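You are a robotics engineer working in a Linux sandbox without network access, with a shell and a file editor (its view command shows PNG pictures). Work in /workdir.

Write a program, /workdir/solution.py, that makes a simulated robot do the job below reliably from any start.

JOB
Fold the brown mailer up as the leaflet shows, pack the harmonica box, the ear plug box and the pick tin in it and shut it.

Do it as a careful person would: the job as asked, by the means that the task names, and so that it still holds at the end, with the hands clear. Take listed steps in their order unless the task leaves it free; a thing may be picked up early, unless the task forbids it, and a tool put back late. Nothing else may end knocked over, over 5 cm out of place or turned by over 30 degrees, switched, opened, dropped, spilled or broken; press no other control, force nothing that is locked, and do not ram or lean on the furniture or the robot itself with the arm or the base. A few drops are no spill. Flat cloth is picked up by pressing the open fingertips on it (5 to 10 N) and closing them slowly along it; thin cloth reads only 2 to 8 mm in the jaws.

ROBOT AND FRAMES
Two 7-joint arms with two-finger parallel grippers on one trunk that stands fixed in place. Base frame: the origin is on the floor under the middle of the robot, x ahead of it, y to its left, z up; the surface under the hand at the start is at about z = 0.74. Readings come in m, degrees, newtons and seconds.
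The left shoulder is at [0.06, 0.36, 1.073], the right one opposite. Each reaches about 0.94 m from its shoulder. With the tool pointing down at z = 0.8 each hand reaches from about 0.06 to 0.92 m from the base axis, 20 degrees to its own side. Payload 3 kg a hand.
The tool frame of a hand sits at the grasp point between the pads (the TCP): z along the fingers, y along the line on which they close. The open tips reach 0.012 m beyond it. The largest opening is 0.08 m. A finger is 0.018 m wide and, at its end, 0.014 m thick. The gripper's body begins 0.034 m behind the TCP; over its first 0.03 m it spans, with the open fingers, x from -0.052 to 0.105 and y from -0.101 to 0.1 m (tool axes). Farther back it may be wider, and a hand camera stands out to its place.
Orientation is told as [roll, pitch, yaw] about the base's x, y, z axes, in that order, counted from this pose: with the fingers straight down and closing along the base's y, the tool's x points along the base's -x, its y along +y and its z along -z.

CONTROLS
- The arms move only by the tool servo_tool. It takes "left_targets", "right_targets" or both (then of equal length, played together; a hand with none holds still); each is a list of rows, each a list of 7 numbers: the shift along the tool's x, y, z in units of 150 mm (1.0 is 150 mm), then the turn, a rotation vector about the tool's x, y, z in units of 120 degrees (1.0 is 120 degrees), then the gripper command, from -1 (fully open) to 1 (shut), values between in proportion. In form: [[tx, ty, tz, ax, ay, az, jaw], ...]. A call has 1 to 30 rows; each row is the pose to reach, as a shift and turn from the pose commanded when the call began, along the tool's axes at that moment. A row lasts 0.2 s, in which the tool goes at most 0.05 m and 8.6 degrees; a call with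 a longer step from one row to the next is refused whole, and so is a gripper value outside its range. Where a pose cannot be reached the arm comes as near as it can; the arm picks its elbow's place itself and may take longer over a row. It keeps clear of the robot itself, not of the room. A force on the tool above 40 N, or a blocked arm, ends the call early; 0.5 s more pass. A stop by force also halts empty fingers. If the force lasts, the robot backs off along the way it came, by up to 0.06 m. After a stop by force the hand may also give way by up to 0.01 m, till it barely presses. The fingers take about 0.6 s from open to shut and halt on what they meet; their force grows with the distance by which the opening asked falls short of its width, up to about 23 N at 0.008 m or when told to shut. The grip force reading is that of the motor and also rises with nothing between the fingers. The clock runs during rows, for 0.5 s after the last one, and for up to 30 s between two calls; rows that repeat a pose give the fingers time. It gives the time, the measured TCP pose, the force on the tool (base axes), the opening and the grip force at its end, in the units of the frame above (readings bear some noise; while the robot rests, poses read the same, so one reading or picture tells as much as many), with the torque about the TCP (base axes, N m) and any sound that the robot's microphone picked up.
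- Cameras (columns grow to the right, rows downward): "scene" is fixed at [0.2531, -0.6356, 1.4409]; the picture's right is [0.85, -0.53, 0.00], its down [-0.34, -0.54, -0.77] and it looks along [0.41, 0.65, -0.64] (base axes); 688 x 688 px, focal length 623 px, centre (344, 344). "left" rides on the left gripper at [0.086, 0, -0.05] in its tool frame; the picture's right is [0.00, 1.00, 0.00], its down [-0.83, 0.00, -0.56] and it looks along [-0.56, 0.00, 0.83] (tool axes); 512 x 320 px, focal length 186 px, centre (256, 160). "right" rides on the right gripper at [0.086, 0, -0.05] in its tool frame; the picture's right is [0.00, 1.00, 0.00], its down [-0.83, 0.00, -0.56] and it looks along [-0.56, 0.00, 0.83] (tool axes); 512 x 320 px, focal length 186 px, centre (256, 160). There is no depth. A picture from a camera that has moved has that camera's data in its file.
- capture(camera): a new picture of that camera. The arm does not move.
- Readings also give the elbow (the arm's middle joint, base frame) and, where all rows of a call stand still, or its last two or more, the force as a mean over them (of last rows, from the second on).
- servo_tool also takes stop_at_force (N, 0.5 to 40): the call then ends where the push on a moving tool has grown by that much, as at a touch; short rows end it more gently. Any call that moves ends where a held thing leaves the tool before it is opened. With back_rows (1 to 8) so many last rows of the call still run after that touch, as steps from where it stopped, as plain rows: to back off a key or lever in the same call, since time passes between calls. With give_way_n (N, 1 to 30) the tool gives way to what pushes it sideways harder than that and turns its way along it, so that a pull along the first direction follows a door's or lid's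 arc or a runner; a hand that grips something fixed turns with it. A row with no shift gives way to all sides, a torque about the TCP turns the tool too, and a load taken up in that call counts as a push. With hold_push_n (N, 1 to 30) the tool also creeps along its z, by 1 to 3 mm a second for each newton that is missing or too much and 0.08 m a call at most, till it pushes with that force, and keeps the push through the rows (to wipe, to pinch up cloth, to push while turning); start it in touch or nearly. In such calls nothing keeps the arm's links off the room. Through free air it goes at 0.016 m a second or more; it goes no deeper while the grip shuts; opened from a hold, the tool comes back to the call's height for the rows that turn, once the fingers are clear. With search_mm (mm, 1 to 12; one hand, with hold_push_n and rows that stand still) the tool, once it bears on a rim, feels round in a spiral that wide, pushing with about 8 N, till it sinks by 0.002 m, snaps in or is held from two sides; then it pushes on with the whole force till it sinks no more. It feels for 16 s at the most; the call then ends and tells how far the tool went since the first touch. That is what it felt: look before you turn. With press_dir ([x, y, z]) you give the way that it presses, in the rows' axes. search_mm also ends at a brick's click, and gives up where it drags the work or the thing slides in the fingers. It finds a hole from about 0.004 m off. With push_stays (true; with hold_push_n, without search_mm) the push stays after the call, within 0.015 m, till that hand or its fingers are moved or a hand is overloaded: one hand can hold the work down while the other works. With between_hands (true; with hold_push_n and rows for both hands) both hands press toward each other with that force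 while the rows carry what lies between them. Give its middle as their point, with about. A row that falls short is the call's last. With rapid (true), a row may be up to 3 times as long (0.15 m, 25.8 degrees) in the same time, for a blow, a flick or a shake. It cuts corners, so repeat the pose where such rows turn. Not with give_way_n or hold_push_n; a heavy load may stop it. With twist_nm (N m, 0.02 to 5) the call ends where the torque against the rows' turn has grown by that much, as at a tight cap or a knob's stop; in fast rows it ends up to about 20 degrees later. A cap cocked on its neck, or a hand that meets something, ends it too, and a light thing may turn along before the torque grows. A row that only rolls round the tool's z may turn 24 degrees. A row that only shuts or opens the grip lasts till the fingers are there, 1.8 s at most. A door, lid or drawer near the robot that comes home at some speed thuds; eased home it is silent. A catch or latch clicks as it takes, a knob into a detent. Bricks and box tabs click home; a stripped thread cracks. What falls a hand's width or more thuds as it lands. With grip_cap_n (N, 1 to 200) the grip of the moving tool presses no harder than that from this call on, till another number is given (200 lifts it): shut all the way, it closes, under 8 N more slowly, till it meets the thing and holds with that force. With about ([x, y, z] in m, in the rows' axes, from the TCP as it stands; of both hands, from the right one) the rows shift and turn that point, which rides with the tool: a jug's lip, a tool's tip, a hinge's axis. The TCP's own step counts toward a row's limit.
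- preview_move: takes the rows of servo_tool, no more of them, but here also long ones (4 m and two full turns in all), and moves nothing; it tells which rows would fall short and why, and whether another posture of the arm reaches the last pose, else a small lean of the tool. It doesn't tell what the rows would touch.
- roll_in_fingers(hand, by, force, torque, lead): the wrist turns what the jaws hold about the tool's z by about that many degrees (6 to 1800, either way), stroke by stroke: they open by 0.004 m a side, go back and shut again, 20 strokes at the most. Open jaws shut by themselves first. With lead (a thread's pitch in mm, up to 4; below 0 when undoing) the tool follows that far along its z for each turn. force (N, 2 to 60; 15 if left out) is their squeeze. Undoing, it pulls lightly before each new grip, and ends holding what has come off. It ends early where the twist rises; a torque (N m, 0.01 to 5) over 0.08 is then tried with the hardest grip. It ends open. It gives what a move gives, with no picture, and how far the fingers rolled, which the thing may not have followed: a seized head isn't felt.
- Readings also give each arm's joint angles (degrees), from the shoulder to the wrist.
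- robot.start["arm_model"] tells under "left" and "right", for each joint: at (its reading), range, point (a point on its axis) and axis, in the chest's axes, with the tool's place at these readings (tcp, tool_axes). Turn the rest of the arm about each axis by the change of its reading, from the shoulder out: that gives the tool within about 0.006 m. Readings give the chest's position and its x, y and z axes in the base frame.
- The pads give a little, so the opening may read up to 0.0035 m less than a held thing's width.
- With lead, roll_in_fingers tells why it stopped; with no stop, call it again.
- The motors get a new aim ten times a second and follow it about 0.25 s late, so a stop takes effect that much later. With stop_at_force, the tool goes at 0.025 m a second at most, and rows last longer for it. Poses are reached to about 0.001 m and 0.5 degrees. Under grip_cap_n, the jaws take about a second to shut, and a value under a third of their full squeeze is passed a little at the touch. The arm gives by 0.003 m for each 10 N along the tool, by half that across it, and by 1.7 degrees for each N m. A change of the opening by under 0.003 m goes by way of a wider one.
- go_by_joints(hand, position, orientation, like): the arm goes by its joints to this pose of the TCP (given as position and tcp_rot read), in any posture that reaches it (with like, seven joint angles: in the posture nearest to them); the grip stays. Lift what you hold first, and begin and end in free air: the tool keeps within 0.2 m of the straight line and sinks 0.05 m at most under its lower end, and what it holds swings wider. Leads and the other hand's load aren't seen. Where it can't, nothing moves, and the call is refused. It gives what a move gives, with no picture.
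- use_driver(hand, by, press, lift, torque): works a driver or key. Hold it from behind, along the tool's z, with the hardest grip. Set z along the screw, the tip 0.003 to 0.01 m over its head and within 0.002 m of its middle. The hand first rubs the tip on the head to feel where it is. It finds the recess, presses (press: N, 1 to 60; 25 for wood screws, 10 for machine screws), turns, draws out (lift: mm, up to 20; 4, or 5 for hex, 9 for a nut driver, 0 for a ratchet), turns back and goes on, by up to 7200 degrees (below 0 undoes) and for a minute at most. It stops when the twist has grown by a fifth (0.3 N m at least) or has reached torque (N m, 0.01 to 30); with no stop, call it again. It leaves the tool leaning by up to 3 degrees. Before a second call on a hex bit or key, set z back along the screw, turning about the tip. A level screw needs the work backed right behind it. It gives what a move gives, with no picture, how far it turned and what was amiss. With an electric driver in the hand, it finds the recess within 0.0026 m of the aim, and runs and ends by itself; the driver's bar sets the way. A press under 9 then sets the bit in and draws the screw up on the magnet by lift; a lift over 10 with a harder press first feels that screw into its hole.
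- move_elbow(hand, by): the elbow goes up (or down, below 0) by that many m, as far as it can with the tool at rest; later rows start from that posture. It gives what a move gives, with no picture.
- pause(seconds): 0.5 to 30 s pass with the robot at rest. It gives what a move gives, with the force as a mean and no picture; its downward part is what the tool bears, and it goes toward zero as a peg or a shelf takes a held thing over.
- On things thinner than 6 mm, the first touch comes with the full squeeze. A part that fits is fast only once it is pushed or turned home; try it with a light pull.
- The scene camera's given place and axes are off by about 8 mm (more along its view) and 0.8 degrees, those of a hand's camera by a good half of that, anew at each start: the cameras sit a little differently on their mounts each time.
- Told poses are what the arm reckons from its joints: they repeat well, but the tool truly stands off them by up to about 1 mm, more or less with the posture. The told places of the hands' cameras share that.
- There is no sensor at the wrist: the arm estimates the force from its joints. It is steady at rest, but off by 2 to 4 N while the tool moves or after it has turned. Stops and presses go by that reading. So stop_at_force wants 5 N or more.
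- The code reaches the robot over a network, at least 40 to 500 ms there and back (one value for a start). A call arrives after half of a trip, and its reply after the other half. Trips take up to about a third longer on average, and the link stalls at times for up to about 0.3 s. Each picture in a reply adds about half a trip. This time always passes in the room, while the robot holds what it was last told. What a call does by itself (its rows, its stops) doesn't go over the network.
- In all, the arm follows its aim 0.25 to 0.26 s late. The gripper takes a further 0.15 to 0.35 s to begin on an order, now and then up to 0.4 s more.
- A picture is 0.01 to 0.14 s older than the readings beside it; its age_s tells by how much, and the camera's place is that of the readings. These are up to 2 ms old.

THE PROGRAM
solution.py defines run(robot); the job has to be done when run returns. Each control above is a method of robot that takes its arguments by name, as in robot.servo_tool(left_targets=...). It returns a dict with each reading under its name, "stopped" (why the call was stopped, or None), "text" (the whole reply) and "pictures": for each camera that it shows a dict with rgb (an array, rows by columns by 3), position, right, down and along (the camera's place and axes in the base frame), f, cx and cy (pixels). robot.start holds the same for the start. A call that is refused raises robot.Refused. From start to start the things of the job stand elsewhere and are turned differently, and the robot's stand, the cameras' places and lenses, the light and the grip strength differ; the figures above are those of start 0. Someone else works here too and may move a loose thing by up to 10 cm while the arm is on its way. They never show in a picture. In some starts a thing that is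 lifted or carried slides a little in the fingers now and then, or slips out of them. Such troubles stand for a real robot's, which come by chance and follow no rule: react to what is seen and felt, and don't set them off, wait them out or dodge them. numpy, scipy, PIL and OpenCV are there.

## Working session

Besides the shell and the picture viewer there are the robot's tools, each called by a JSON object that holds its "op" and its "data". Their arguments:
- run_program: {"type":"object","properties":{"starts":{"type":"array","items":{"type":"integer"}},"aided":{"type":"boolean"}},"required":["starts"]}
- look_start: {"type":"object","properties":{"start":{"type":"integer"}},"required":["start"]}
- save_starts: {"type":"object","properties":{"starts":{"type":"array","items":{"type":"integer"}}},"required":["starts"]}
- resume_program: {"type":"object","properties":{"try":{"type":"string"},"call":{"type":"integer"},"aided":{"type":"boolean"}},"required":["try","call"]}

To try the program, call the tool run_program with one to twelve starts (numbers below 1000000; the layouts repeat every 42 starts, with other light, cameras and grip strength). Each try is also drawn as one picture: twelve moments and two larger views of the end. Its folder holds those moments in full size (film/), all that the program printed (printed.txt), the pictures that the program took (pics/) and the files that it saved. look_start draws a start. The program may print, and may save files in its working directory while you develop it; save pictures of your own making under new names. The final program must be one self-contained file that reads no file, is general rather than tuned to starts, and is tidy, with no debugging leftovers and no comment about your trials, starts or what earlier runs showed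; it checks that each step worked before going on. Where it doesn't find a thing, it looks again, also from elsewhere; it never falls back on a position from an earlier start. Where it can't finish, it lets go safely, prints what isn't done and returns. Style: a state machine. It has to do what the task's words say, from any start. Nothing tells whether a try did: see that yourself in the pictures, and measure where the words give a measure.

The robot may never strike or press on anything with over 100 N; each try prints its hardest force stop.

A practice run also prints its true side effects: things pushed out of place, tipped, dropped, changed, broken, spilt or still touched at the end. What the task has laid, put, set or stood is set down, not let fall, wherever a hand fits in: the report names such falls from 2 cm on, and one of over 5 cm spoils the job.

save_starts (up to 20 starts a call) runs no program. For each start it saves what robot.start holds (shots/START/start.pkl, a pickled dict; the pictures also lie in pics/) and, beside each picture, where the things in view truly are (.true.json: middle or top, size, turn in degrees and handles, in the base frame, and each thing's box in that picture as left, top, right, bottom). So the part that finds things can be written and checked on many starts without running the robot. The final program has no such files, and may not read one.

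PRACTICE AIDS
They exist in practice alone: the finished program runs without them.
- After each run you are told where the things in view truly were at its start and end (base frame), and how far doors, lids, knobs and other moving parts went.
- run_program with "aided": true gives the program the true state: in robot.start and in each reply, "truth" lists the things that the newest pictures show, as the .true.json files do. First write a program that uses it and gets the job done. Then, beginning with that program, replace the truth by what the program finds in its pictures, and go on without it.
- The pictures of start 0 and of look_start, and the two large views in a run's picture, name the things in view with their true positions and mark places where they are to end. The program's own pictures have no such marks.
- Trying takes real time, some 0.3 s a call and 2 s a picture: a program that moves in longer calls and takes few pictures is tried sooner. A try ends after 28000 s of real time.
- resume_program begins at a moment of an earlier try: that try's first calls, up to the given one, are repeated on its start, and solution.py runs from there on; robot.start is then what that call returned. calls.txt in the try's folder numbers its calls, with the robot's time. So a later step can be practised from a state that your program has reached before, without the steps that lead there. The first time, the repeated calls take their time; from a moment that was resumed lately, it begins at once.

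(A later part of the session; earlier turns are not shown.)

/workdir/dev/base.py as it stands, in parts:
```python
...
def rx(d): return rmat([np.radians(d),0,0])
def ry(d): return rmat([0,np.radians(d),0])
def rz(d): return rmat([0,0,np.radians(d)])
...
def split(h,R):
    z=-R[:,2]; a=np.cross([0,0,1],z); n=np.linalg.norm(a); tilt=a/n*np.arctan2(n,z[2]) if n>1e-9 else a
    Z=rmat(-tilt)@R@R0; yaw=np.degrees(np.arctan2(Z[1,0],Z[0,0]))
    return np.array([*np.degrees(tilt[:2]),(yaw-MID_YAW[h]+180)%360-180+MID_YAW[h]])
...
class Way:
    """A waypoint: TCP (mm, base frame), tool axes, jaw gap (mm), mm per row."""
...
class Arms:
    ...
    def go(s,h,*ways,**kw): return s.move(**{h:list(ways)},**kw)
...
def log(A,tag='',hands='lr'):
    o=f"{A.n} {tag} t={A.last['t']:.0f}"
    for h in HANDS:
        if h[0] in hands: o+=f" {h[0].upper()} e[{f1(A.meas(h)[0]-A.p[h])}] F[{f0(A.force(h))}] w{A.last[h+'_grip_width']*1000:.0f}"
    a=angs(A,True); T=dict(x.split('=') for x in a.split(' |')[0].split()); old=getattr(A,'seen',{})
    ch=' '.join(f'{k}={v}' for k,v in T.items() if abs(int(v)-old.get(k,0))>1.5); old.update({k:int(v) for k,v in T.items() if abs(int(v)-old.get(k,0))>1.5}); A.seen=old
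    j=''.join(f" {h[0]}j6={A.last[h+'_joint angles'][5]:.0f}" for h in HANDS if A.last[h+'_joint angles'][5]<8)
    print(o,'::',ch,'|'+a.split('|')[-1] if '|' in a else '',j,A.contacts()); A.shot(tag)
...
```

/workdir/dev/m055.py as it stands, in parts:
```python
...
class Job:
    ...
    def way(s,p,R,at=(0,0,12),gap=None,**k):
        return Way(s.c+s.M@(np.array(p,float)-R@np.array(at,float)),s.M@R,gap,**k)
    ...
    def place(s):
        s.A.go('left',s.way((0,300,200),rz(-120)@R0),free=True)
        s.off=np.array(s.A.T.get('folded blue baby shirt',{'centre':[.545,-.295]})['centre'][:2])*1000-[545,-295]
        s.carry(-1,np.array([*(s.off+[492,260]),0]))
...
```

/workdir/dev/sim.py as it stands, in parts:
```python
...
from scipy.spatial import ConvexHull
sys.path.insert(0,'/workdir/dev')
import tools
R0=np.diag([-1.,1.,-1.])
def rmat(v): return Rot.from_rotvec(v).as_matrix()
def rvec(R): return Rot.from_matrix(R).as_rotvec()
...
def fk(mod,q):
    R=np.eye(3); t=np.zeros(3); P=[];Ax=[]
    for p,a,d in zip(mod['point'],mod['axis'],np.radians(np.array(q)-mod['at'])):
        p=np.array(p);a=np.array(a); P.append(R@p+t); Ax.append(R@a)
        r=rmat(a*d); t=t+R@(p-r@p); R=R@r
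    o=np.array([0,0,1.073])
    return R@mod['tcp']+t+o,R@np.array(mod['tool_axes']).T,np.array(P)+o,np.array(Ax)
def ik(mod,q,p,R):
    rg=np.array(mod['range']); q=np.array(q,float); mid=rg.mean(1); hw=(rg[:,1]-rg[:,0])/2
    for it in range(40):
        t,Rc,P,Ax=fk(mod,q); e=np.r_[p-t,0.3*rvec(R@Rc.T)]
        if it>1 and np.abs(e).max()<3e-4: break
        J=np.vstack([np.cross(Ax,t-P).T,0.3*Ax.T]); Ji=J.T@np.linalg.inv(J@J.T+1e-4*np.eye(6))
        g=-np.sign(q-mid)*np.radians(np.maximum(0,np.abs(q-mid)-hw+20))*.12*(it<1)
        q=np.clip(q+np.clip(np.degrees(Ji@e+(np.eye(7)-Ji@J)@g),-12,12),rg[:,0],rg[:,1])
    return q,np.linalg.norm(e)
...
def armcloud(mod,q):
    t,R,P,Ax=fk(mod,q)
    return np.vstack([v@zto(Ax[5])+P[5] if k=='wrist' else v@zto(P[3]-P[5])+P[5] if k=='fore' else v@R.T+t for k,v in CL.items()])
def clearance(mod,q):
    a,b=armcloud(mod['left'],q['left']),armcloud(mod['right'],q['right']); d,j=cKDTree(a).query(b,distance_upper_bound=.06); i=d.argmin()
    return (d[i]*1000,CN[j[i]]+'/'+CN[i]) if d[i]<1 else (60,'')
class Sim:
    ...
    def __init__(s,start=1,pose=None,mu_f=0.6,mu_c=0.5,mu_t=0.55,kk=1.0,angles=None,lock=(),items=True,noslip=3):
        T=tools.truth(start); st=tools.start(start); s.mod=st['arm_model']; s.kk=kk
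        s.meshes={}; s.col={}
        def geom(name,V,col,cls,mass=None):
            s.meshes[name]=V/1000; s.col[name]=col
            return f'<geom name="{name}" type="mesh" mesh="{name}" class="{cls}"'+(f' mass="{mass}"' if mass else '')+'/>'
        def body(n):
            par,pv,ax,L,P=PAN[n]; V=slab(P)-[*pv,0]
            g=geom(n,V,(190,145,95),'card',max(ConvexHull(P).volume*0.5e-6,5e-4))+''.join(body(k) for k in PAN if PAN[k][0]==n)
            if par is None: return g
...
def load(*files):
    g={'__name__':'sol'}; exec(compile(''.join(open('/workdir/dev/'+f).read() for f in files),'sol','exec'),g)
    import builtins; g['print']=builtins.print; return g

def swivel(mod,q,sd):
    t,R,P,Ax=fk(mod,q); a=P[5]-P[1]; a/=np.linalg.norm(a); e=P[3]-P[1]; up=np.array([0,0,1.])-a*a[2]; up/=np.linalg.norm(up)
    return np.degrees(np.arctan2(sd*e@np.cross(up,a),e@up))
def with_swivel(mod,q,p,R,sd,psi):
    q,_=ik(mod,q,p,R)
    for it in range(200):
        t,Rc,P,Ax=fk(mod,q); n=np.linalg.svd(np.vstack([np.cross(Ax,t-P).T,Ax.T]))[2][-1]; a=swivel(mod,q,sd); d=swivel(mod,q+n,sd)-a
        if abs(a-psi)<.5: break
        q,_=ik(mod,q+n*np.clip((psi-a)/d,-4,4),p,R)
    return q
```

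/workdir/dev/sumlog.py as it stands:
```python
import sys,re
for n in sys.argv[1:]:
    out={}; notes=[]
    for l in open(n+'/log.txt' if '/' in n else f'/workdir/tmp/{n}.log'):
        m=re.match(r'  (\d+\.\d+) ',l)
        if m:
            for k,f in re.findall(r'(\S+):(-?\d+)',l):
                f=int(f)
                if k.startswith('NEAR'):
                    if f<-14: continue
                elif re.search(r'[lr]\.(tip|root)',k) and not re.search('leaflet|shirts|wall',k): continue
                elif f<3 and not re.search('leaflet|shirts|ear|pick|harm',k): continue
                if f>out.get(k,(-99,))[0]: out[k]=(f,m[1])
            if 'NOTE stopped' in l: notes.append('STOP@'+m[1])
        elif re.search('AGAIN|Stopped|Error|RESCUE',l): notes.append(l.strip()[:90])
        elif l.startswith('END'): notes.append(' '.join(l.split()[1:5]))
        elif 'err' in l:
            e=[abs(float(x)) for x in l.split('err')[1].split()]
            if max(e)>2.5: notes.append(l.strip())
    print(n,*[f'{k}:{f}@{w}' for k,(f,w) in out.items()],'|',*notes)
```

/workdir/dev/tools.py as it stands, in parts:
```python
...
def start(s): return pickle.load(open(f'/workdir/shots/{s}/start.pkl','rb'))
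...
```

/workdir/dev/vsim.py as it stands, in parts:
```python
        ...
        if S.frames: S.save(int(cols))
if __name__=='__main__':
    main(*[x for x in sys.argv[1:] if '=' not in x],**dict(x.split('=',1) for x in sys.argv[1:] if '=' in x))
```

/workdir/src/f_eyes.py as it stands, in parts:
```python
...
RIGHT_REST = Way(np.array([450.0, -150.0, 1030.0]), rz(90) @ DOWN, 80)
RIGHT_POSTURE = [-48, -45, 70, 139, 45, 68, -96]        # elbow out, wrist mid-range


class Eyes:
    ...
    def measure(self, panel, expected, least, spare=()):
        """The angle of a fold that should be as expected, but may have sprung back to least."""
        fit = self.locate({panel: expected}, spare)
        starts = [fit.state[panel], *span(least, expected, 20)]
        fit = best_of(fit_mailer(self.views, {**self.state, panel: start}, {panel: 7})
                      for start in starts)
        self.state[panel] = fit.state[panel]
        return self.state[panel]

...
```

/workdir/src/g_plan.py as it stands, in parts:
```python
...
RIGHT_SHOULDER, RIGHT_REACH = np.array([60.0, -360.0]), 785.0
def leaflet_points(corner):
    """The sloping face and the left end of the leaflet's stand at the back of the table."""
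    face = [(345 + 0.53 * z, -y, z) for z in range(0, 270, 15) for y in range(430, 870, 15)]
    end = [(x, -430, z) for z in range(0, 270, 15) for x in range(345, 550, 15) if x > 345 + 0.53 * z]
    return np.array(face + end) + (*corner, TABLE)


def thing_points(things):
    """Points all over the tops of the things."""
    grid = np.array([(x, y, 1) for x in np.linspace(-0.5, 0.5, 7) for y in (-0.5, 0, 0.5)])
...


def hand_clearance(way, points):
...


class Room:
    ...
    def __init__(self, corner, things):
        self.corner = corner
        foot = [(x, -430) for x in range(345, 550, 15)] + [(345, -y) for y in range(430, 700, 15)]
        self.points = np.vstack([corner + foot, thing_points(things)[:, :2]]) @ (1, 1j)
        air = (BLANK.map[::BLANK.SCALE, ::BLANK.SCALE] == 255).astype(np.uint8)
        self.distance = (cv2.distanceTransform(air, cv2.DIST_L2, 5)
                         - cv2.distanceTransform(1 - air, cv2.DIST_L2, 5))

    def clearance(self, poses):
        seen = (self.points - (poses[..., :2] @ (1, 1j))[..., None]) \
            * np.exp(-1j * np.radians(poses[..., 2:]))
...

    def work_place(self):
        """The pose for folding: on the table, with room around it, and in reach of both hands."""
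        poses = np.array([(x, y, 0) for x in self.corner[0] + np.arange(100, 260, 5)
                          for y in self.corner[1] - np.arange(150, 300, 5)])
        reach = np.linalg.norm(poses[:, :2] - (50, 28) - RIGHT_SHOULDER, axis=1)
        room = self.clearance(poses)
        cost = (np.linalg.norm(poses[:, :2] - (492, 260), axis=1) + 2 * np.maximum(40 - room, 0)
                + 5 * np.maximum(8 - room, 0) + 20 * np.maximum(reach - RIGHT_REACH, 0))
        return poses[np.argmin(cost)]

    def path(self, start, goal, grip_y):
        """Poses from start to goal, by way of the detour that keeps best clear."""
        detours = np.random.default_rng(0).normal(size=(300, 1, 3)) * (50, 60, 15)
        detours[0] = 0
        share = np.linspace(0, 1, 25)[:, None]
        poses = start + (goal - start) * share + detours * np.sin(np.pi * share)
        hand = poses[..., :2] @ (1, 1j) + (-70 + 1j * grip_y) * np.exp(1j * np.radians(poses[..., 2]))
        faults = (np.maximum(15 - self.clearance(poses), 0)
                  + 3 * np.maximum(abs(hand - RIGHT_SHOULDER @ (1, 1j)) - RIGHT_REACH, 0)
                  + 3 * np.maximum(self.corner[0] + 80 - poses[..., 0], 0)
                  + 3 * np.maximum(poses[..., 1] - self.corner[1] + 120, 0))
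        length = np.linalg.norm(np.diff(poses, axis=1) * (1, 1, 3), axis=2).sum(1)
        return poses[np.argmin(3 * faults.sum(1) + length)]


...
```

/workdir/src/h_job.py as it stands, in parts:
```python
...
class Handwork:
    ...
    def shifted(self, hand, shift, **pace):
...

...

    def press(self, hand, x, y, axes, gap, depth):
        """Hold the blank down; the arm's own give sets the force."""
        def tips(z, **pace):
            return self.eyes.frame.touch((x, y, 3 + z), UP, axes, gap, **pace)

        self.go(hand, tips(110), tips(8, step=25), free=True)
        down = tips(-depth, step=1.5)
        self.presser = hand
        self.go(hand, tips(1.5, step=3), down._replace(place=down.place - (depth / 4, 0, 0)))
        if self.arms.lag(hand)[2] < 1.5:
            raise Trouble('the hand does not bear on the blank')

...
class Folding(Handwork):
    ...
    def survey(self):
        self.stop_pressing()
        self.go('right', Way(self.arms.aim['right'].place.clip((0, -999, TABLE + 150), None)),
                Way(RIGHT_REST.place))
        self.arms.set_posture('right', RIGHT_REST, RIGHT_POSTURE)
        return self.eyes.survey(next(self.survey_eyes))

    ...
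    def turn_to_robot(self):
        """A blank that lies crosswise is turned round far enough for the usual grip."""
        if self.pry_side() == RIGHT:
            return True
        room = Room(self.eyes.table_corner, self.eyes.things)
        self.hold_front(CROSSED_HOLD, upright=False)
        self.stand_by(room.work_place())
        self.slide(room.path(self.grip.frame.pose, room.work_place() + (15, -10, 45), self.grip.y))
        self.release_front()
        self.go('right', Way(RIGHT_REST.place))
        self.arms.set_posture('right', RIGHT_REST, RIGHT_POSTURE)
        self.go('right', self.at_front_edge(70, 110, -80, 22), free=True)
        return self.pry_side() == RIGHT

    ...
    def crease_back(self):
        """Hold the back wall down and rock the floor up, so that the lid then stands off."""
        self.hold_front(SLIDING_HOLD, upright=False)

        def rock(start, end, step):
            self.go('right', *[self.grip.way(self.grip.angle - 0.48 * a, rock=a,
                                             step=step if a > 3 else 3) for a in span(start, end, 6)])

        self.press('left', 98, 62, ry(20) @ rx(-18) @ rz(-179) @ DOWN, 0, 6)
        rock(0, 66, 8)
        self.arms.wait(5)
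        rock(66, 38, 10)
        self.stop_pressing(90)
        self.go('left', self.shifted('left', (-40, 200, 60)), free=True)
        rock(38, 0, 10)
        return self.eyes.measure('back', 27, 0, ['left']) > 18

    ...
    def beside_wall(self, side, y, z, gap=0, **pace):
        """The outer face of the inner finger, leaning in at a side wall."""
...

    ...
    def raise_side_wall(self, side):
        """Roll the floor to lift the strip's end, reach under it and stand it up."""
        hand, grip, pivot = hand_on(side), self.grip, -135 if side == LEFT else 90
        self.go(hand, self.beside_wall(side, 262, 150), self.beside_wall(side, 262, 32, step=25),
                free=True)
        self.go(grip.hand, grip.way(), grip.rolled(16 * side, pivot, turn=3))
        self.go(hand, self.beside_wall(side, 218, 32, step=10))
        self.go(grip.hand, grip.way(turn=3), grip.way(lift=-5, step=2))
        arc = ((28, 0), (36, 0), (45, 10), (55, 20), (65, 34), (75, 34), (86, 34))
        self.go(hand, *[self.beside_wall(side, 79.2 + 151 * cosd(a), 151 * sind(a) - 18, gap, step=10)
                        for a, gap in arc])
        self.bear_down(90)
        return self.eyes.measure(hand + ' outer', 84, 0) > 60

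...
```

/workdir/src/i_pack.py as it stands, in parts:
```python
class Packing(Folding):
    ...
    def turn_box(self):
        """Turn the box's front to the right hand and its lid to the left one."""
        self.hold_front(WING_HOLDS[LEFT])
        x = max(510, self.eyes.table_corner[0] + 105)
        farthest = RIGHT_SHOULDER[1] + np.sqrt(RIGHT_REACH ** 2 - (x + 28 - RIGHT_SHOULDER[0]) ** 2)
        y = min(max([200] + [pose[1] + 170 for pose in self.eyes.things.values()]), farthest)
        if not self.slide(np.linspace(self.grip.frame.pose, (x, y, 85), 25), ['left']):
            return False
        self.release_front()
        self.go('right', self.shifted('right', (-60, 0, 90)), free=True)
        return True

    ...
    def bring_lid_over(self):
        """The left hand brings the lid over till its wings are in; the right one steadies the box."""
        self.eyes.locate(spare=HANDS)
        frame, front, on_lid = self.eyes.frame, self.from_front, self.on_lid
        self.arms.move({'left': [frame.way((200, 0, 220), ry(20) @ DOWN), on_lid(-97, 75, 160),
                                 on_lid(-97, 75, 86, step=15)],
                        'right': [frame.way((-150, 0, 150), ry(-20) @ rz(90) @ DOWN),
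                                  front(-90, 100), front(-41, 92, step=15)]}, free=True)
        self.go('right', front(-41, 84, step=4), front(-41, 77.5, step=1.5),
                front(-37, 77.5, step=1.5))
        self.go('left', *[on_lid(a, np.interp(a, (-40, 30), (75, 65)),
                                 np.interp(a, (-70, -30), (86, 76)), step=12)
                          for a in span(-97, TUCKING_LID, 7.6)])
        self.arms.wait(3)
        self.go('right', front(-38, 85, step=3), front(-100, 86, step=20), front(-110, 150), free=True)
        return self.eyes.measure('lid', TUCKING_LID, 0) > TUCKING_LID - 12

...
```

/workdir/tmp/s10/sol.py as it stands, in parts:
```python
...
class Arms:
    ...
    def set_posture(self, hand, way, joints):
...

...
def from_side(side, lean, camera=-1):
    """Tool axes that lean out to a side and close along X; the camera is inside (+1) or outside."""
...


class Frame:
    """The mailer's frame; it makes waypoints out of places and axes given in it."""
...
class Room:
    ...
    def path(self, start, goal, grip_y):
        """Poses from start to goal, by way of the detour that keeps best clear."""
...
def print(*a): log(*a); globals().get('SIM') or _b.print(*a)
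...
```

```bash
cd /workdir && grep -B1 "RESCUE" tmp/{10,29,9,22,33,3}.log | grep meas | cut -c1-100; grep -E " 25\.1 " tmp/10.log | cut -c1-200; cat > dev/sweep2.py <<'EOF'
"""kinematic replay of a stand-in path at other work places"""
import sys; sys.path.insert(0,'/workdir/dev')
from sim import *
import re
def setup(start=29):
    mod=tools.start(start)['arm_model']; P=pickle.load(open(f'/workdir/tmp/s{start}/path.pkl','rb'))
    L=[l for l in open(f'/workdir/tmp/{start}.log') if re.match(r'  5\.\d+ .*\|',l)][-1]; c0=np.array([*map(float,L.split('|')[1].split()[:2]),0])/1000
    return mod,P,c0
def replay(mod,P,c0,x,y,a,stages,psi={'left':None,'right':None},q=None,verbose=False):
    Q=rmat([0,0,np.radians(a)]); T=lambda p,R:(Q@(p-c0)+[x/1000,y/1000,0],Q@R); P=[r for r in P if r[0] in stages]
    if q is None:
        q={'left':np.array(mod['left']['at'],float),'right':np.array([-48,-45,70,139,45,68,-96.])}
        for h,sd in(('left',1),('right',-1)):
            p,R=T(*P[0][1][h]); t0,Ra,_,_=fk(mod[h],q[h]); w=rvec(R@Ra.T)
            for u in np.linspace(0,1,20): q[h],_=ik(mod[h],q[h],t0+(p-t0)*u,rmat(w*u)@Ra)
            if psi[h] is not None: q[h]=with_swivel(mod[h],q[h],p,R,sd,psi[h])
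    last={h:None for h in q}; res={}
    for st,c,_ in P:
        r=res.setdefault(st,dict(near=(60,''),E=0,j6=99,mg=(99,''))); moved=False
        for h in q:
            if last[h] is not None and np.linalg.norm(c[h][0]-last[h][0])+.2*np.abs(c[h][1]-last[h][1]).max()<.015: continue
            last[h]=c[h]; moved=True; q[h],e=ik(mod[h],q[h],*T(*c[h])); rg=np.array(mod[h]['range']); m=np.minimum(q[h]-rg[:,0],rg[:,1]-q[h])
            if e>r['E']: r['E']=e; r['Eh']=h[0]
            r['mg']=min(r['mg'],(m.min(),f'{h[0]}{m.argmin()+1}')); r['j6']=min(r['j6'],q[h][5])
        if moved: r['near']=min(r['near'],clearance(mod,q))
    o=''
    for st,r in res.items():
        t=(f" N{r['near'][1]}{r['near'][0]:.0f}" if r['near'][0]<13 else '')+(f" E{r['Eh']}{r['E']*1000:.0f}" if r['E']>.002 else '')+(f" {r['mg'][1]}m{r['mg'][0]:.0f}" if r['mg'][0]<5 else '')
        if t: o+=f' [{st}]'+t
    return o+f" psi {swivel(mod['left'],q['left'],1):.0f} {swivel(mod['right'],q['right'],-1):.0f}"
if __name__=='__main__':
    mod,P,c0=setup(); a,b=map(int,sys.argv[1].split(':'))
    for pose in eval(sys.argv[2]):
        for pl,pr in eval(sys.argv[3]) if len(sys.argv)>3 else [(None,None)]:
            print(pose,pl,pr,replay(mod,P,c0,*pose,range(a,b+1),{'left':pl,'right':pr}),flush=True)
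EOF
sed -n 246,256p dev/sim.py | cut -c1-200; export OPENBLAS_NUM_THREADS=1; time (python3 dev/sweep2.py 6:18 "[(x,y,0) for x in (410,450,492) for y in (160,210,260,310,350)]" > tmp/a.txt & python3 dev/sweep2.py 6:18 "[(x,y,0) for x in (530,560) for y in (160,210,260,310)]" > tmp/b.txt; wait); cat tmp/a.txt tmp/b.txt | cut -c1-250
```

```text
tmp/10.log-  meas RW=106 (15/62) true 93
tmp/10.log-  meas LW=19 (18/54) true 93
tmp/10.log-  meas TF=92 (43/160) true 110
tmp/29.log-  meas LW=18 (19/54) true 93
tmp/29.log-  meas TF=92 (44/160) true 110
tmp/9.log-  meas LW=18 (18/54) true 93
tmp/9.log-  meas TF=92 (47/160) true 111
tmp/22.log-  meas LW=19 (18/54) true 93
tmp/22.log-  meas TF=92 (41/160) true 110
tmp/33.log-  meas RBE=-31 (17/75) true -44
tmp/33.log-  meas LW=18 (17/54) true 93
tmp/33.log-  meas LID=50 (2/20) true 37
tmp/33.log-  meas TF=91 (46/160) true 111
tmp/3.log-  meas RBE=-25 (14/53) true -44
  25.1 #268 t=426 L60 r60 FW=79 TF=98 LFE=140 | 508 197 85 0 NOTE stopped in row 5 (left hand): force; commanded pose
def swivel(mod,q,sd):
    t,R,P,Ax=fk(mod,q); a=P[5]-P[1]; a/=np.linalg.norm(a); e=P[3]-P[1]; up=np.array([0,0,1.])-a*a[2]; up/=np.linalg.norm(up)
    return np.degrees(np.arctan2(sd*e@np.cross(up,a),e@up))
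def with_swivel(mod,q,p,R,sd,psi):
    q,_=ik(mod,q,p,R)
    for it in range(200):
        t,Rc,P,Ax=fk(mod,q); n=np.linalg.svd(np.vstack([np.cross(Ax,t-P).T,Ax.T]))[2][-1]; a=swivel(mod,q,sd); d=swivel(mod,q+n,sd)-a
        if abs(a-psi)<.5: break
        q,_=ik(mod,q+n*np.clip((psi-a)/d,-4,4),p,R)
    return q
(410, 160, 0) None None  [7] l4m1 [9] El63 l4m0 [11] El95 l4m0 [12] El7 l4m0 [15] El75 l4m0 [17] El24 l4m0 psi 35 -8
(410, 210, 0) None None  [6] l7m3 [7] l4m1 [9] El79 l4m0 [11] El101 l4m0 [12] l4m1 [15] El64 l4m0 [17] El28 l4m0 [18] Nfore/l72 psi -39 -55
(410, 260, 0) None None  [6] El3 l7m0 [7] l4m4 [9] El91 l4m0 [11] El86 l4m0 [12] l4m4 [14] l4m4 [15] El33 l4m0 [17] El35 l4m0 psi -5 -64
(410, 310, 0) None None  [6] El9 l7m0 [9] El47 l4m0 [11] El45 l4m0 [14] l4m4 [15] l4m1 [17] El17 l4m0 [18] Nfore/l76 psi -31 -64
(410, 350, 0) None None  [6] El8 l7m0 [9] El3 l4m0 [11] l4m0 [14] l4m5 [17] l4m2 psi 18 -63
(450, 160, 0) None None  [9] l4m3 [11] El9 l4m0 [15] l4m1 [17] l4m1 psi 5 -11
(450, 210, 0) None None  [9] l4m1 [11] El22 l4m0 [15] l4m1 [17] l4m1 psi 12 -58
(450, 260, 0) None None  [6] l7m1 [9] l4m1 [11] El10 l4m0 [15] l4m3 [17] l4m1 psi 17 -67
(450, 310, 0) None None  [6] El4 l7m0 [9] l4m3 [11] l4m2 [17] Nwrist/l79 l4m4 [18] Nfore/l74 psi -28 -67
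(450, 350, 0) None None  [6] El4 l7m0 [18] Nfore/l75 psi -27 -65
(492, 160, 0) None None  psi -14 -46
(492, 210, 0) None None  psi -21 -60
(492, 260, 0) None None  [6] l7m5 [18] Nfore/l76 psi -26 -67
(492, 310, 0) None None  [6] l7m1 [18] Nfore/l74 psi -28 -69
(492, 350, 0) None None  [6] l7m0 [18] Nfore/l75 psi -22 -68
(530, 160, 0) None None  psi -10 -52
(530, 210, 0) None None  psi -12 -62
(530, 260, 0) None None  psi -13 -67
(530, 310, 0) None None  [6] l7m5 psi -14 -69
(560, 160, 0) None None  psi -6 -55
(560, 210, 0) None None  psi -8 -62
(560, 260, 0) None None  psi -9 -67
(560, 310, 0) None None  psi -10 -69
real	0m24.653s
user	0m37.114s
sys	0m0.154s
```

```bash
cd /workdir && sed -i 's/fit = best_of(fit_mailer(self.views, {\*\*self.state, panel: start}, {panel: 7})/fit = best_of(fit_mailer(self.views, {**fit.state, panel: start}, {panel: 7})/' src/f_eyes.py && python3 - <<'EOF'
import sys; sys.path.insert(0,'/workdir/dev')
from sim import *
for run in ('054_start10','055_start10'):
    f=open(f'/workdir/runs/{run}/rec.pkl','rb'); R=[]
    try:
        while 1: R.append(pickle.load(f))
    except EOFError: pass
    mod=tools.start(10)['arm_model']
    st={int(l.split()[2]):l.split()[1] for l in open(f'/workdir/runs/{run}/log.txt') if l.startswith('--') and len(l.split())>2}
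    last=-99
    for i,r in enumerate(R):
        d=r[2]
        if 'left_joint angles' in d and d['t']>last+28:
            last=d['t']; print(run[:3],i,int(d['t']),[ (int(swivel(mod[h],d[h+'_joint angles'],sd)),np.round(d[h+'_joint angles']).astype(int).tolist()) for h,sd in(('left',1),('right',-1))])
print(mod['left']['range'],mod['right']['range'])
print(swivel(mod['right'],[-48,-45,70,139,45,68,-96],-1), fk(mod['right'],[-48,-45,70,139,45,68,-96])[2][3])
EOF
```

```text
054 0 0 [(-1, [14, -11, 6, 133, 1, 58, 19]), (1, [12, 16, 4, 108, -2, 56, 18])]
054 19 31 [(19, [-11, 43, 29, 111, -19, 51, -151]), (-36, [-78, -47, 126, 123, 94, 44, -106])]
054 43 62 [(17, [-28, 41, 28, 113, -1, 50, -178]), (-41, [-71, -59, 132, 108, 100, 20, -102])]
054 53 91 [(1, [-28, 32, 3, 104, 47, 74, 14]), (-41, [-71, -59, 132, 108, 100, 19, -102])]
054 68 121 [(0, [-25, 30, 1, 107, 53, 75, 42]), (-37, [-88, -53, 133, 115, 91, 43, -104])]
054 77 150 [(5, [-29, 19, 18, 114, -7, 48, -130]), (-37, [-88, -53, 132, 115, 91, 43, -104])]
054 97 179 [(4, [-21, 12, 24, 155, 59, 20, -147]), (-36, [-77, -45, 124, 115, 78, 46, -89])]
054 108 209 [(4, [-21, 12, 24, 155, 60, 20, -147]), (-79, [-50, -78, 83, 135, 92, 87, -95])]
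054 131 244 [(1, [-38, 6, 11, 138, 37, 61, 37]), (-74, [-63, -81, 107, 110, 122, 67, -94])]
054 143 272 [(8, [-43, 30, 18, 109, 43, 80, 41]), (-74, [-63, -81, 107, 111, 122, 66, -94])]
054 159 304 [(0, [2, 15, 0, 150, -1, 15, 2]), (-72, [-65, -80, 107, 109, 120, 68, -93])]
054 181 334 [(0, [-4, 12, 2, 151, 68, 38, -157]), (-76, [-53, -74, 86, 126, 74, 84, 3])]
054 197 364 [(0, [-4, 13, 2, 149, 64, 40, -152]), (-76, [-76, -84, 104, 89, 83, 77, 18])]
054 214 394 [(0, [-4, 12, 2, 151, 69, 37, -157]), (-45, [-87, -58, 124, 114, 144, 82, 50])]
054 228 424 [(0, [-4, 0, 1, 154, 59, 42, -145]), (-76, [-72, -84, 104, 86, 85, 73, -67])]
054 240 456 [(0, [-35, 24, -2, 122, 52, 97, 27]), (-76, [-72, -85, 104, 86, 85, 72, -67])]
054 252 484 [(1, [-23, 20, 3, 106, 22, 63, -122]), (-76, [-72, -85, 104, 86, 85, 72, -67])]
054 275 515 [(1, [-23, 20, 3, 106, 22, 63, -122]), (-78, [-91, -79, 94, 99, 80, 85, 14])]
054 302 543 [(1, [-23, 20, 3, 106, 22, 63, -122]), (-74, [-82, -84, 105, 81, 82, 76, 24])]
054 329 573 [(2, [-11, 18, 9, 137, 70, 69, 28]), (-25, [-104, -45, 143, 110, 133, 64, 42])]
055 0 377 [(0, [-4, 13, 2, 149, 64, 39, -152]), (-71, [-76, -77, 102, 88, 76, 78, 19])]
055 23 405 [(0, [-4, 13, 2, 150, 68, 38, -156]), (-54, [-52, -53, 90, 133, 77, 66, -94])]
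055 44 434 [(1, [-20, 32, 3, 123, 68, 88, -156]), (-64, [-75, -76, 113, 87, 75, 65, -65])]
055 63 466 [(-3, [-12, 20, -9, 106, 27, 65, -126]), (-64, [-75, -76, 113, 87, 75, 65, -65])]
055 86 496 [(-3, [-12, 20, -9, 106, 26, 65, -125]), (-74, [-91, -75, 96, 99, 76, 82, 14])]
055 113 525 [(-3, [-12, 20, -9, 106, 26, 65, -125]), (-75, [-82, -84, 105, 80, 82, 76, 24])]
055 141 556 [(-1, [2, 17, -4, 137, 73, 72, 27]), (-25, [-111, -50, 147, 112, 140, 78, 34])]
055 166 586 [(0, [19, -2, -7, 145, 32, 39, 71]), (-23, [-111, -38, 140, 128, 130, 84, 31])]
[[-164.0, 164.0], [-99.0, 99.0], [-164.0, 164.0], [6.0, 174.0], [-164.0, 164.0], [-33.0, 179.0], [-209.0, 119.0]] [[-164.0, 164.0], [-99.0, 99.0], [-164.0, 164.0], [6.0, 174.0], [-164.0, 164.0], [-33.0, 179.0], [-209.0, 119.0]]
-45.842208686948354 [-0.01851126 -0.15690153  1.31643827]
```

```bash
cd /workdir && python3 - <<'EOF'
p='dev/sim.py'; s=open(p).read()
s=s.replace("""        q=np.clip(q+np.clip(np.degrees(Ji@e""","""        if it<1 and mod['point'][1][1]>0: g[2]-=np.radians(np.clip(q[2]-5,-8,8))*.3
        q=np.clip(q+np.clip(np.degrees(Ji@e""")
open(p,'w').write(s)
EOF
export OPENBLAS_NUM_THREADS=1; time (python3 dev/sweep2.py 6:18 "[(x,y,0) for x in (465,492) for y in (160,210,260,310,350)]" > tmp/a.txt & python3 dev/sweep2.py 6:18 "[(x,y,0) for x in (530,560) for y in (160,210,260,310,340)]" > tmp/b.txt; wait); cat tmp/a.txt tmp/b.txt | cut -c1-250; grep -E " (19|20|21)\.[0-9]+ " tmp/9.log | cut -c1-120 | head -20
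```

```text
(465, 160, 0) None None  [11] l4m3 psi -0 -43
(465, 210, 0) None None  [11] l4m2 psi -0 -59
(465, 260, 0) None None  [6] l7m5 [9] l4m5 [11] l4m3 psi -0 -67
(465, 310, 0) None None  [6] l7m2 psi -1 -68
(465, 350, 0) None None  [6] l7m0 psi -0 -66
(492, 160, 0) None None  psi -0 -46
(492, 210, 0) None None  psi -0 -60
(492, 260, 0) None None  psi -0 -67
(492, 310, 0) None None  [6] l7m3 psi -0 -69
(492, 350, 0) None None  [6] l7m1 psi -0 -68
(530, 160, 0) None None  psi -0 -52
(530, 210, 0) None None  psi -0 -62
(530, 260, 0) None None  psi -0 -67
(530, 310, 0) None None  psi -0 -69
(530, 340, 0) None None  [6] l7m4 psi -0 -69
(560, 160, 0) None None  psi -0 -55
(560, 210, 0) None None  psi -0 -62
(560, 260, 0) None None  psi -0 -67
(560, 310, 0) None None  psi -0 -69
(560, 340, 0) None None  psi 0 -70
  19.1 #207 t=361 l50 R3 TF=64 RW=89 | 553 200 85 1
  19.2 #210 t=363 l50 R50  | 553 200 85 0
  19.3 #211 t=364 l50 R50 
  20.1 #212 t=367 l50 R80 
  20.2 #214 t=368 l50 R72 
  20.3 #215 t=369 l50 R72 
  20.4 #217 t=370 l50 R72 
  20.5 #219 t=372 l50 R47 
  20.6 #220 t=373 l50 R47 
  20.7 #221 t=376 l50 R47 
  20.8 #224 t=378 l50 R47 
  20.9 #225 t=380 l50 R55 
  20.10 #226 t=381 l50 R80  right~UNREACH:81
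  21.1 #228 t=383 l50 R80  right~UNREACH:404
  21.2 #230 t=386 l50 R61  right~UNREACH:398
  21.3 #231 t=386 l50 R61  right~UNREACH:291
  21.4 #233 t=387 l50 R61  right~UNREACH:220
  21.5 #235 t=390 l50 R36  right~UNREACH:149
  21.6 #236 t=390 l50 R36  right~UNREACH:140
  21.7 #237 t=393 l50 R36  right~UNREACH:334
real	0m17.047s
user	0m33.519s
sys	0m0.145s
```

```bash
cd /workdir && python3 - <<'EOF'
import sys; sys.path.insert(0,'/workdir/dev')
from sim import *
mod=tools.start(10)['arm_model']['right']
q=np.array(mod['at'],float)
for u in np.linspace(0,1,10): q,e=ik(mod,q,np.array([.45,-.15,1.03]),rmat([0,0,u*np.pi/2])@R0)
print(q.round(),with_swivel(mod,q,np.array([.45,-.15,1.03]),rmat([0,0,np.pi/2])@R0,-1,0).round())
p='src/g_plan.py'; s=open(p).read()
a=s.index("    def work_place(self):"); b=s.index("    def path(self")
s=s[:a]+'''    def best_work_place(self):
        """The pose for folding: on the table, in reach of both hands, and with room for them."""
        poses = np.array([(x, y, 0) for x in np.arange(max(475, self.corner[0] + 100), 620, 8)
                          for y in self.corner[1] - np.arange(110, 210, 8)])
        reach = np.linalg.norm(poses[:, :2] - (50, 28) - RIGHT_SHOULDER, axis=1)
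        for_blank = self.clearance(poses)
        for_hand = np.array([[hand_clearance(Frame(*pose).way(*reaching), self.obstacles)
                              for reaching in FARTHEST_RIGHT] for pose in poses])
        cost = (np.linalg.norm(poses[:, :2] - (492, self.corner[1] - 170), axis=1)
                + 2 * shortfall(for_blank, 40) + 5 * shortfall(for_blank, 8)
                + (shortfall(for_hand, 25) + 10 * shortfall(for_hand, 3)).sum(1)
                + 20 * shortfall(RIGHT_REACH, reach))
        return poses[np.argmin(cost)]

'''+s[b:]
s=s.replace("""                         - cv2.distanceTransform(1 - air, cv2.DIST_L2, 5))
""","""                         - cv2.distanceTransform(1 - air, cv2.DIST_L2, 5))
        self.obstacles = np.vstack([leaflet_points(corner), thing_points(things)])
        self.work_place = self.best_work_place()
""")
s=s.replace("""        faults = (np.maximum(15 - self.clearance(poses), 0)
                  + 3 * np.maximum(abs(hand - RIGHT_SHOULDER @ (1, 1j)) - RIGHT_REACH, 0)
                  + 3 * np.maximum(self.corner[0] + 80 - poses[..., 0], 0)
                  + 3 * np.maximum(poses[..., 1] - self.corner[1] + 120, 0))
""","""        faults = (shortfall(self.clearance(poses), 15)
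                  + 3 * shortfall(RIGHT_REACH, abs(hand - RIGHT_SHOULDER @ (1, 1j)))
                  + 3 * shortfall(poses[..., 0] - self.corner[0], 80)
                  + 3 * shortfall(self.corner[1] - poses[..., 1], 110))
""")
s=s.replace("""785.0

""","""785.0
# Where the right hand stands out farthest from the mailer: place, axes and gap.
FARTHEST_RIGHT = [((-8, -275, 29), rx(28) @ DOWN, 0), ((48, -170, 127), from_side(RIGHT, 80), 80),
                  ((47, -157, 43), from_side(RIGHT, 75, 1), 64)]


def shortfall(value, wanted):
    return np.maximum(wanted - value, 0)

""")
open(p,'w').write(s)
p='src/h_job.py'; s=open(p).read()
s=s.replace("room.work_place()","room.work_place").replace("ry(20) @ rx(-18) @ rz(-179) @ DOWN","ry(20) @ rx(-18) @ rz(-168) @ DOWN")
s=s.replace("self.beside_wall(side, 262, 32","self.beside_wall(side, 262, 35").replace("self.beside_wall(side, 218, 32","self.beside_wall(side, 218, 34")
s=s.replace("""        self.go('right', Way(self.arms.aim['right'].place.clip((0, -999, TABLE + 150), None)),
                Way(RIGHT_REST.place))
        self.arms.set_posture('right', RIGHT_REST, RIGHT_POSTURE)
""","""        self.rest_right_arm(ELBOW_IN)
""").replace("""        self.go('right', Way(RIGHT_REST.place))
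        self.arms.set_posture('right', RIGHT_REST, RIGHT_POSTURE)
""","""        self.rest_right_arm(ELBOW_IN)
""").replace("""    def press(self, hand,""","""    def rest_right_arm(self, posture):
        self.go('right', Way(self.arms.aim['right'].place.clip((0, -999, TABLE + 170), None)),
                Way(RIGHT_REST.place))
        self.arms.set_posture('right', RIGHT_REST, posture)

    def press(self, hand,""")
open(p,'w').write(s)
p='src/f_eyes.py'; s=open(p).read()
s=s.replace("RIGHT_POSTURE = [-48, -45, 70, 139, 45, 68, -96]        # elbow out, wrist mid-range\n","ELBOW_IN = [-48, -45, 70, 139, 45, 68, -96]     # lets the right hand lean far out for folding\nELBOW_UP = [28, 0, 0, 139, 0, 41, -62]\n")
open(p,'w').write(s)
p='src/i_pack.py'; s=open(p).read()
s=s.replace("""        self.go('right', self.shifted('right', (-60, 0, 90)), free=True)
""","""        self.rest_right_arm(ELBOW_UP)
""").replace("ry(-20) @ rz(90) @ DOWN","ry(-20) @ rz(-130) @ DOWN")
open(p,'w').write(s)
EOF
S="31 3 9 5"; time sh dev/many.sh "$S" 4: ; python3 dev/sumlog.py $S | cut -c1-900;  for n in $S; do echo $n $(grep -E "^  5\.[0-9]+ .*\|" tmp/$n.log | tail -1 | sed 's/.*|//' | cut -c1-16); grep -B1 RESCUE tmp/$n.log | grep meas; done
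```

```text
[ 29. -15.  -1. 142.  -0.  53. -62.] [ 29. -15.  -1. 142.  -0.  53. -62.]
31 RW~r.cam:4@10.2 LW~l.cam:4@12.2 NEAR-body/blk:-14@14.11 LT~l.body:31@14.17 left~J6LOW:3@14.17 RT~r.body:16@15.21 leaflet~r.body:44@16.4 | STOP@16.3 STOP@16.4 STOP@16.5 Stopped at "fold the right wing": a hand is blocked. FW=86 BW=86 LID=-0 TF=0
3 RW~r.cam:4@10.8 LW~l.cam:6@12.2 LT~l.body:41@14.16 RT~r.body:14@15.21 base~ear:3@25.2 | AGAIN fold the right back ear False STOP@25.1 FW=85 BW=90 LID=91 TF=88
9 RW~r.cam:3@10.2 LW~l.cam:3@12.2 NEAR-body/blk:-14@14.11 LT~l.body:29@14.17 RT~r.body:12@15.21 right~UNREACH:341@22.1 | STOP@22.1 STOP@22.2 STOP@22.3 Stopped at "pack the harmonica box": a hand is blocked. FW=85 BW=86 LID=-67 TF=63
5 RW~r.cam:4@10.2 harmonica~r.wrist:518@10.8 LW~l.cam:5@12.2 NEAR-body/blk:-14@14.11 LT~l.body:31@14.16 RT~r.body:12@15.21 | AGAIN fold the right back ear False STOP@25.1 FW=85 BW=89 LID=91 TF=88
31 475 270 -0 0
3 503 359 -0 1
9 548 261 -0 0
5 483 359 -0 0
real	3m15.281s
user	5m20.807s
sys	0m0.372s
```

```bash
cd /workdir && grep -E " (10\.[0-9]+|meas R.E)" tmp/3.log | cut -c1-170; grep -E " (21\.1[0-9]|22\.[0-9]+)" tmp/9.log | cut -c1-170; python3 dev/vsim.py 31 16:16 tags=16.3 "views=views=((180,10),(-90,10),(0,89)),span=.8,size=500,at=(0,-.15,.1)" cols=3 | grep " 16.3" | cut -c1-200; cp v/a.png v/b.png; python3 dev/vsim.py 3 10:10 tags=10.1,10.2 "views=views=((180,10),(0,89)),span=.5,size=450,at=(0,-.1,.1)" cols=4 >/dev/null
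```

```text
  meas RFE=88 (43/60) true 86
  10.1 #54 t=144 l3[-0 -0 10] R64 BW=87 | 487 358 3 0
  10.2 #55 t=147 l3[-0 0 10] R64 RBE=-44 | 488 359 4 0 RW~r.cam:3 RBE~r.tipp:1
  10.3 #56 t=151 l3[-0 -0 10] R-2 RBE=-64 | 488 359 3 0 RW~r.cam:2 RBE~r.tipp:1 LID~l.body:1 RBE~r.body:1
  10.4 #57 t=152 l3[-0 -0 10] r-2  RBE~r.body:1
  10.5 #58 t=155 l3[-0 -0 10] R-2 BW=90 RBE=-44 | 487 358 3 0 RBE~r.body:2
  meas RBE=-44 (12/67) true -44
  10.6 #61 t=162 l3[-0 -0 10] R-2  | 488 359 3 0
  10.7 #62 t=168 l3[-0 0 10] R64  | 487 359 3 0
  10.8 #63 t=169 l3[-0 0 10] R64  | 488 359 3 0 RW~r.cam:4
  10.9 #64 t=173 l3[-1 1 10] R-2 BW=77 RBE=144 | 488 360 4 0 RW~r.cam:2 LID~l.body:1 LW~l.body:1 RBE~r.tipm:8
  10.10 #65 t=174 l2[-0 1 10] r-2  RBE~r.tipp:1
  10.11 #66 t=177 l3[-1 1 10] R-2 BW=81 RBE=84 | 487 360 3 0 RBE~r.tipp:1
  meas RBE=85 (72/103) true 84
  21.10 #207 t=378 l50 R80  right~UNREACH:25
  22.1 #209 t=379 l50 R80  NOTE stopped in row 3 (right hand): force; commanded pose right~UNREACH:341
  22.2 #210 t=380 l50 R80  NOTE stopped in row 1 (right hand): force; commanded pose right~UNREACH:316 r.fore~r.tipp:1 r.tipm~r.wrist:1
  22.3 #211 t=380 l50 R80  NOTE stopped in row 1 (right hand): force; commanded pose right~UNREACH:290
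  22.4 #212 t=382 L60 r80  r.tipp~r.wrist:2
  22.5 #213 t=385 l60 R80  right~UNREACH:140 r.tipp~r.wrist:2
  16.3 #5 t=306 l3[-0 -1 10] R80  | 459 261 4 0 NOTE stopped in row 18 (right hand): force; commanded pose leaflet~r.body:44
```

View /workdir/v/b.png

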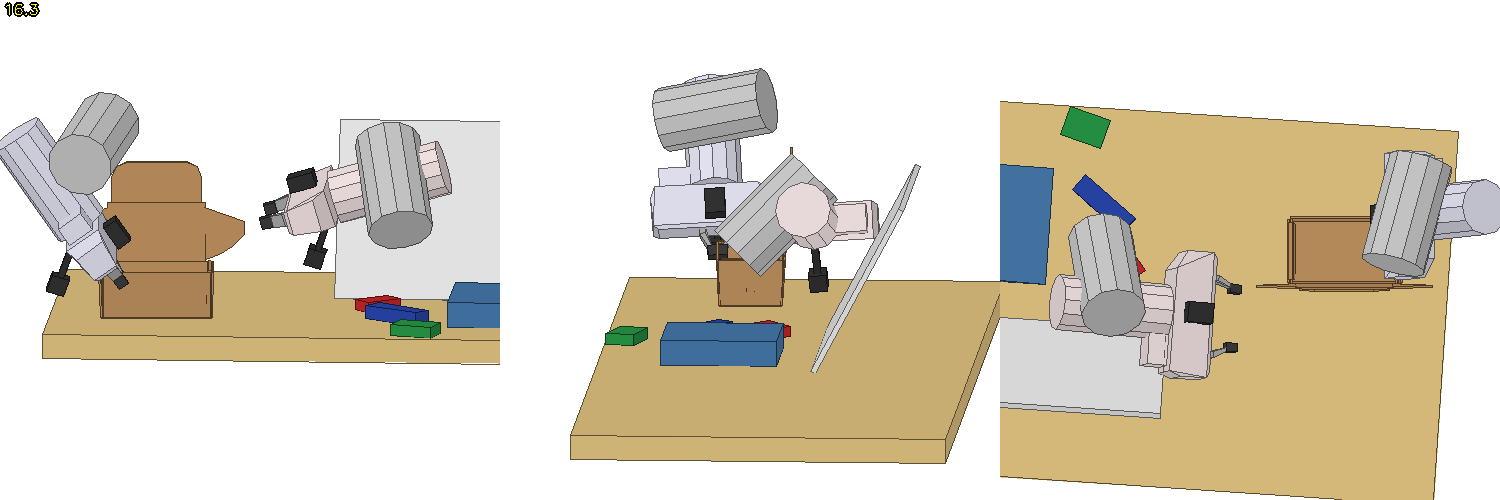

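View /workdir/v/a.png

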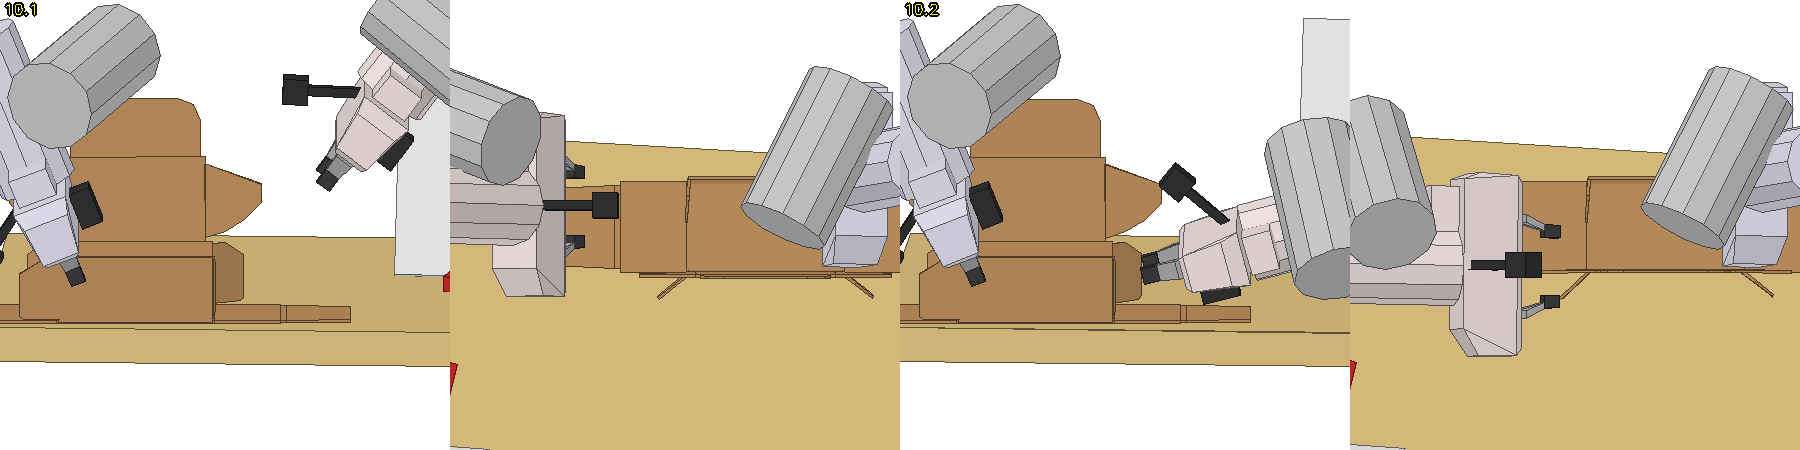

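```bash
cd /workdir && export OPENBLAS_NUM_THREADS=1; (python3 dev/sweep2.py 6:18 "[(x,y,-10) for x in (440,470,540) for y in (160,210,260,340)]" > tmp/a.txt & python3 dev/sweep2.py 6:18 "[(x,y,-20) for x in (420,460,500) for y in (160,210,260,340)]" > tmp/b.txt; wait); cat tmp/a.txt tmp/b.txt | cut -c1-250; python3 - <<'EOF'
import sys; sys.path.insert(0,'/workdir/dev')
from sim import *
mod=tools.start(10)['arm_model']
for run in ('054_start10','054_start29'):
    f=open(f'/workdir/runs/{run}/rec.pkl','rb'); R=[]
    try:
        while 1: R.append(pickle.load(f))
    except EOFError: pass
    for h in ('left','right'):
        o=[]
        for i,r in enumerate(R):
            d=r[2]
            if r[0]=='servo_tool':
                c=armcloud(mod[h],d[h+'_joint angles'])[np.isin(CN,['wrist','fore'])]; k=c[:,2].argmin(); o.append((round(c[k,2]*1000-740),i,int(d['t']),(c[k,:2]*1000).round().tolist()))
        print(run,h,sorted(o)[:4])
EOF
```

```text
(440, 160, -10) None None  [11] l4m3 psi -0 -47
(440, 210, -10) None None  [6] l7m4 [9] l4m4 [11] l4m3 psi -0 -55
(440, 260, -10) None None  [6] l7m0 [9] l4m5 [11] l4m5 psi -1 -54
(440, 340, -10) None None  [6] El3 l7m0 [10] r5m2 [16] r5m3 psi -0 -54
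(470, 160, -10) None None  psi -0 -55
(470, 210, -10) None None  [6] l7m5 psi -0 -59
(470, 260, -10) None None  [6] l7m2 psi -0 -58
(470, 340, -10) None None  [6] l7m0 [10] r5m5 psi -0 -57
(540, 160, -10) None None  psi -0 -63
(540, 210, -10) None None  psi -0 -66
(540, 260, -10) None None  [6] l7m4 psi -0 -64
(540, 340, -10) None None  [6] l7m0 psi 0 -62
(420, 160, -20) None None  [6] l7m3 [10] r5m0 [17] Nwrist/fore1 Er137 r5m0 [18] Nbody/wrist1 psi -0 9
(420, 210, -20) None None  [6] l7m0 [10] r5m0 [11] r3m0 [15] Nfore/wrist0 Er197 r5m0 [16] Nwrist/wrist2 Er151 r5m0 [17] Nbody/tip0 Er204 r5m0 [18] Nbody/wrist1 psi -1 11
(420, 260, -20) None None  [6] El3 l7m0 [10] Er4 r5m0 [11] r3m0 [14] r3m0 [15] Nfore/wrist1 Er285 r5m0 [16] Nfore/wrist2 Er218 r5m0 [17] Nfore/wrist1 Er326 r5m0 [18] Nfore/wrist1 psi -0 61
(420, 340, -20) None None  [6] El3 l7m0 [10] Er18 r3m0 [11] r3m0 [14] r3m0 [16] Er5 r5m0 [17] r3m0 psi -0 -30
(460, 160, -20) None None  [6] l7m4 [10] r5m2 psi -0 -37
(460, 210, -20) None None  [6] l7m1 [10] r5m0 [17] r3m0 psi -0 -12
(460, 260, -20) None None  [6] l7m0 [10] r5m0 [16] r5m4 psi -0 -17
(460, 340, -20) None None  [6] l7m0 [10] Er7 r5m0 [11] r5m5 [14] r3m0 [16] r5m1 psi -0 -33
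(500, 160, -20) None None  psi -0 -47
(500, 210, -20) None None  [6] l7m2 [10] r5m1 [16] r5m3 psi -0 -48
(500, 260, -20) None None  [6] l7m0 [10] r5m0 [16] r5m2 psi -0 -42
(500, 340, -20) None None  [6] l7m0 [10] r5m0 [16] r5m2 [18] Nfore/l712 psi 0 -40
054_start10 left [(109, 132, 247, [490.0, 570.0]), (113, 135, 253, [463.0, 514.0]), (114, 133, 250, [449.0, 558.0]), (114, 134, 252, [449.0, 524.0])]
054_start10 right [(42, 105, 195, [389.0, -9.0]), (44, 102, 189, [412.0, -65.0]), (45, 104, 194, [372.0, -18.0]), (49, 103, 192, [371.0, -51.0])]
054_start29 left [(109, 134, 258, [481.0, 573.0]), (112, 137, 264, [455.0, 518.0]), (113, 135, 261, [441.0, 562.0]), (114, 136, 263, [441.0, 528.0])]
054_start29 right [(43, 107, 205, [385.0, -4.0]), (45, 104, 198, [412.0, -61.0]), (45, 106, 203, [368.0, -13.0]), (50, 105, 201, [369.0, -46.0])]
```

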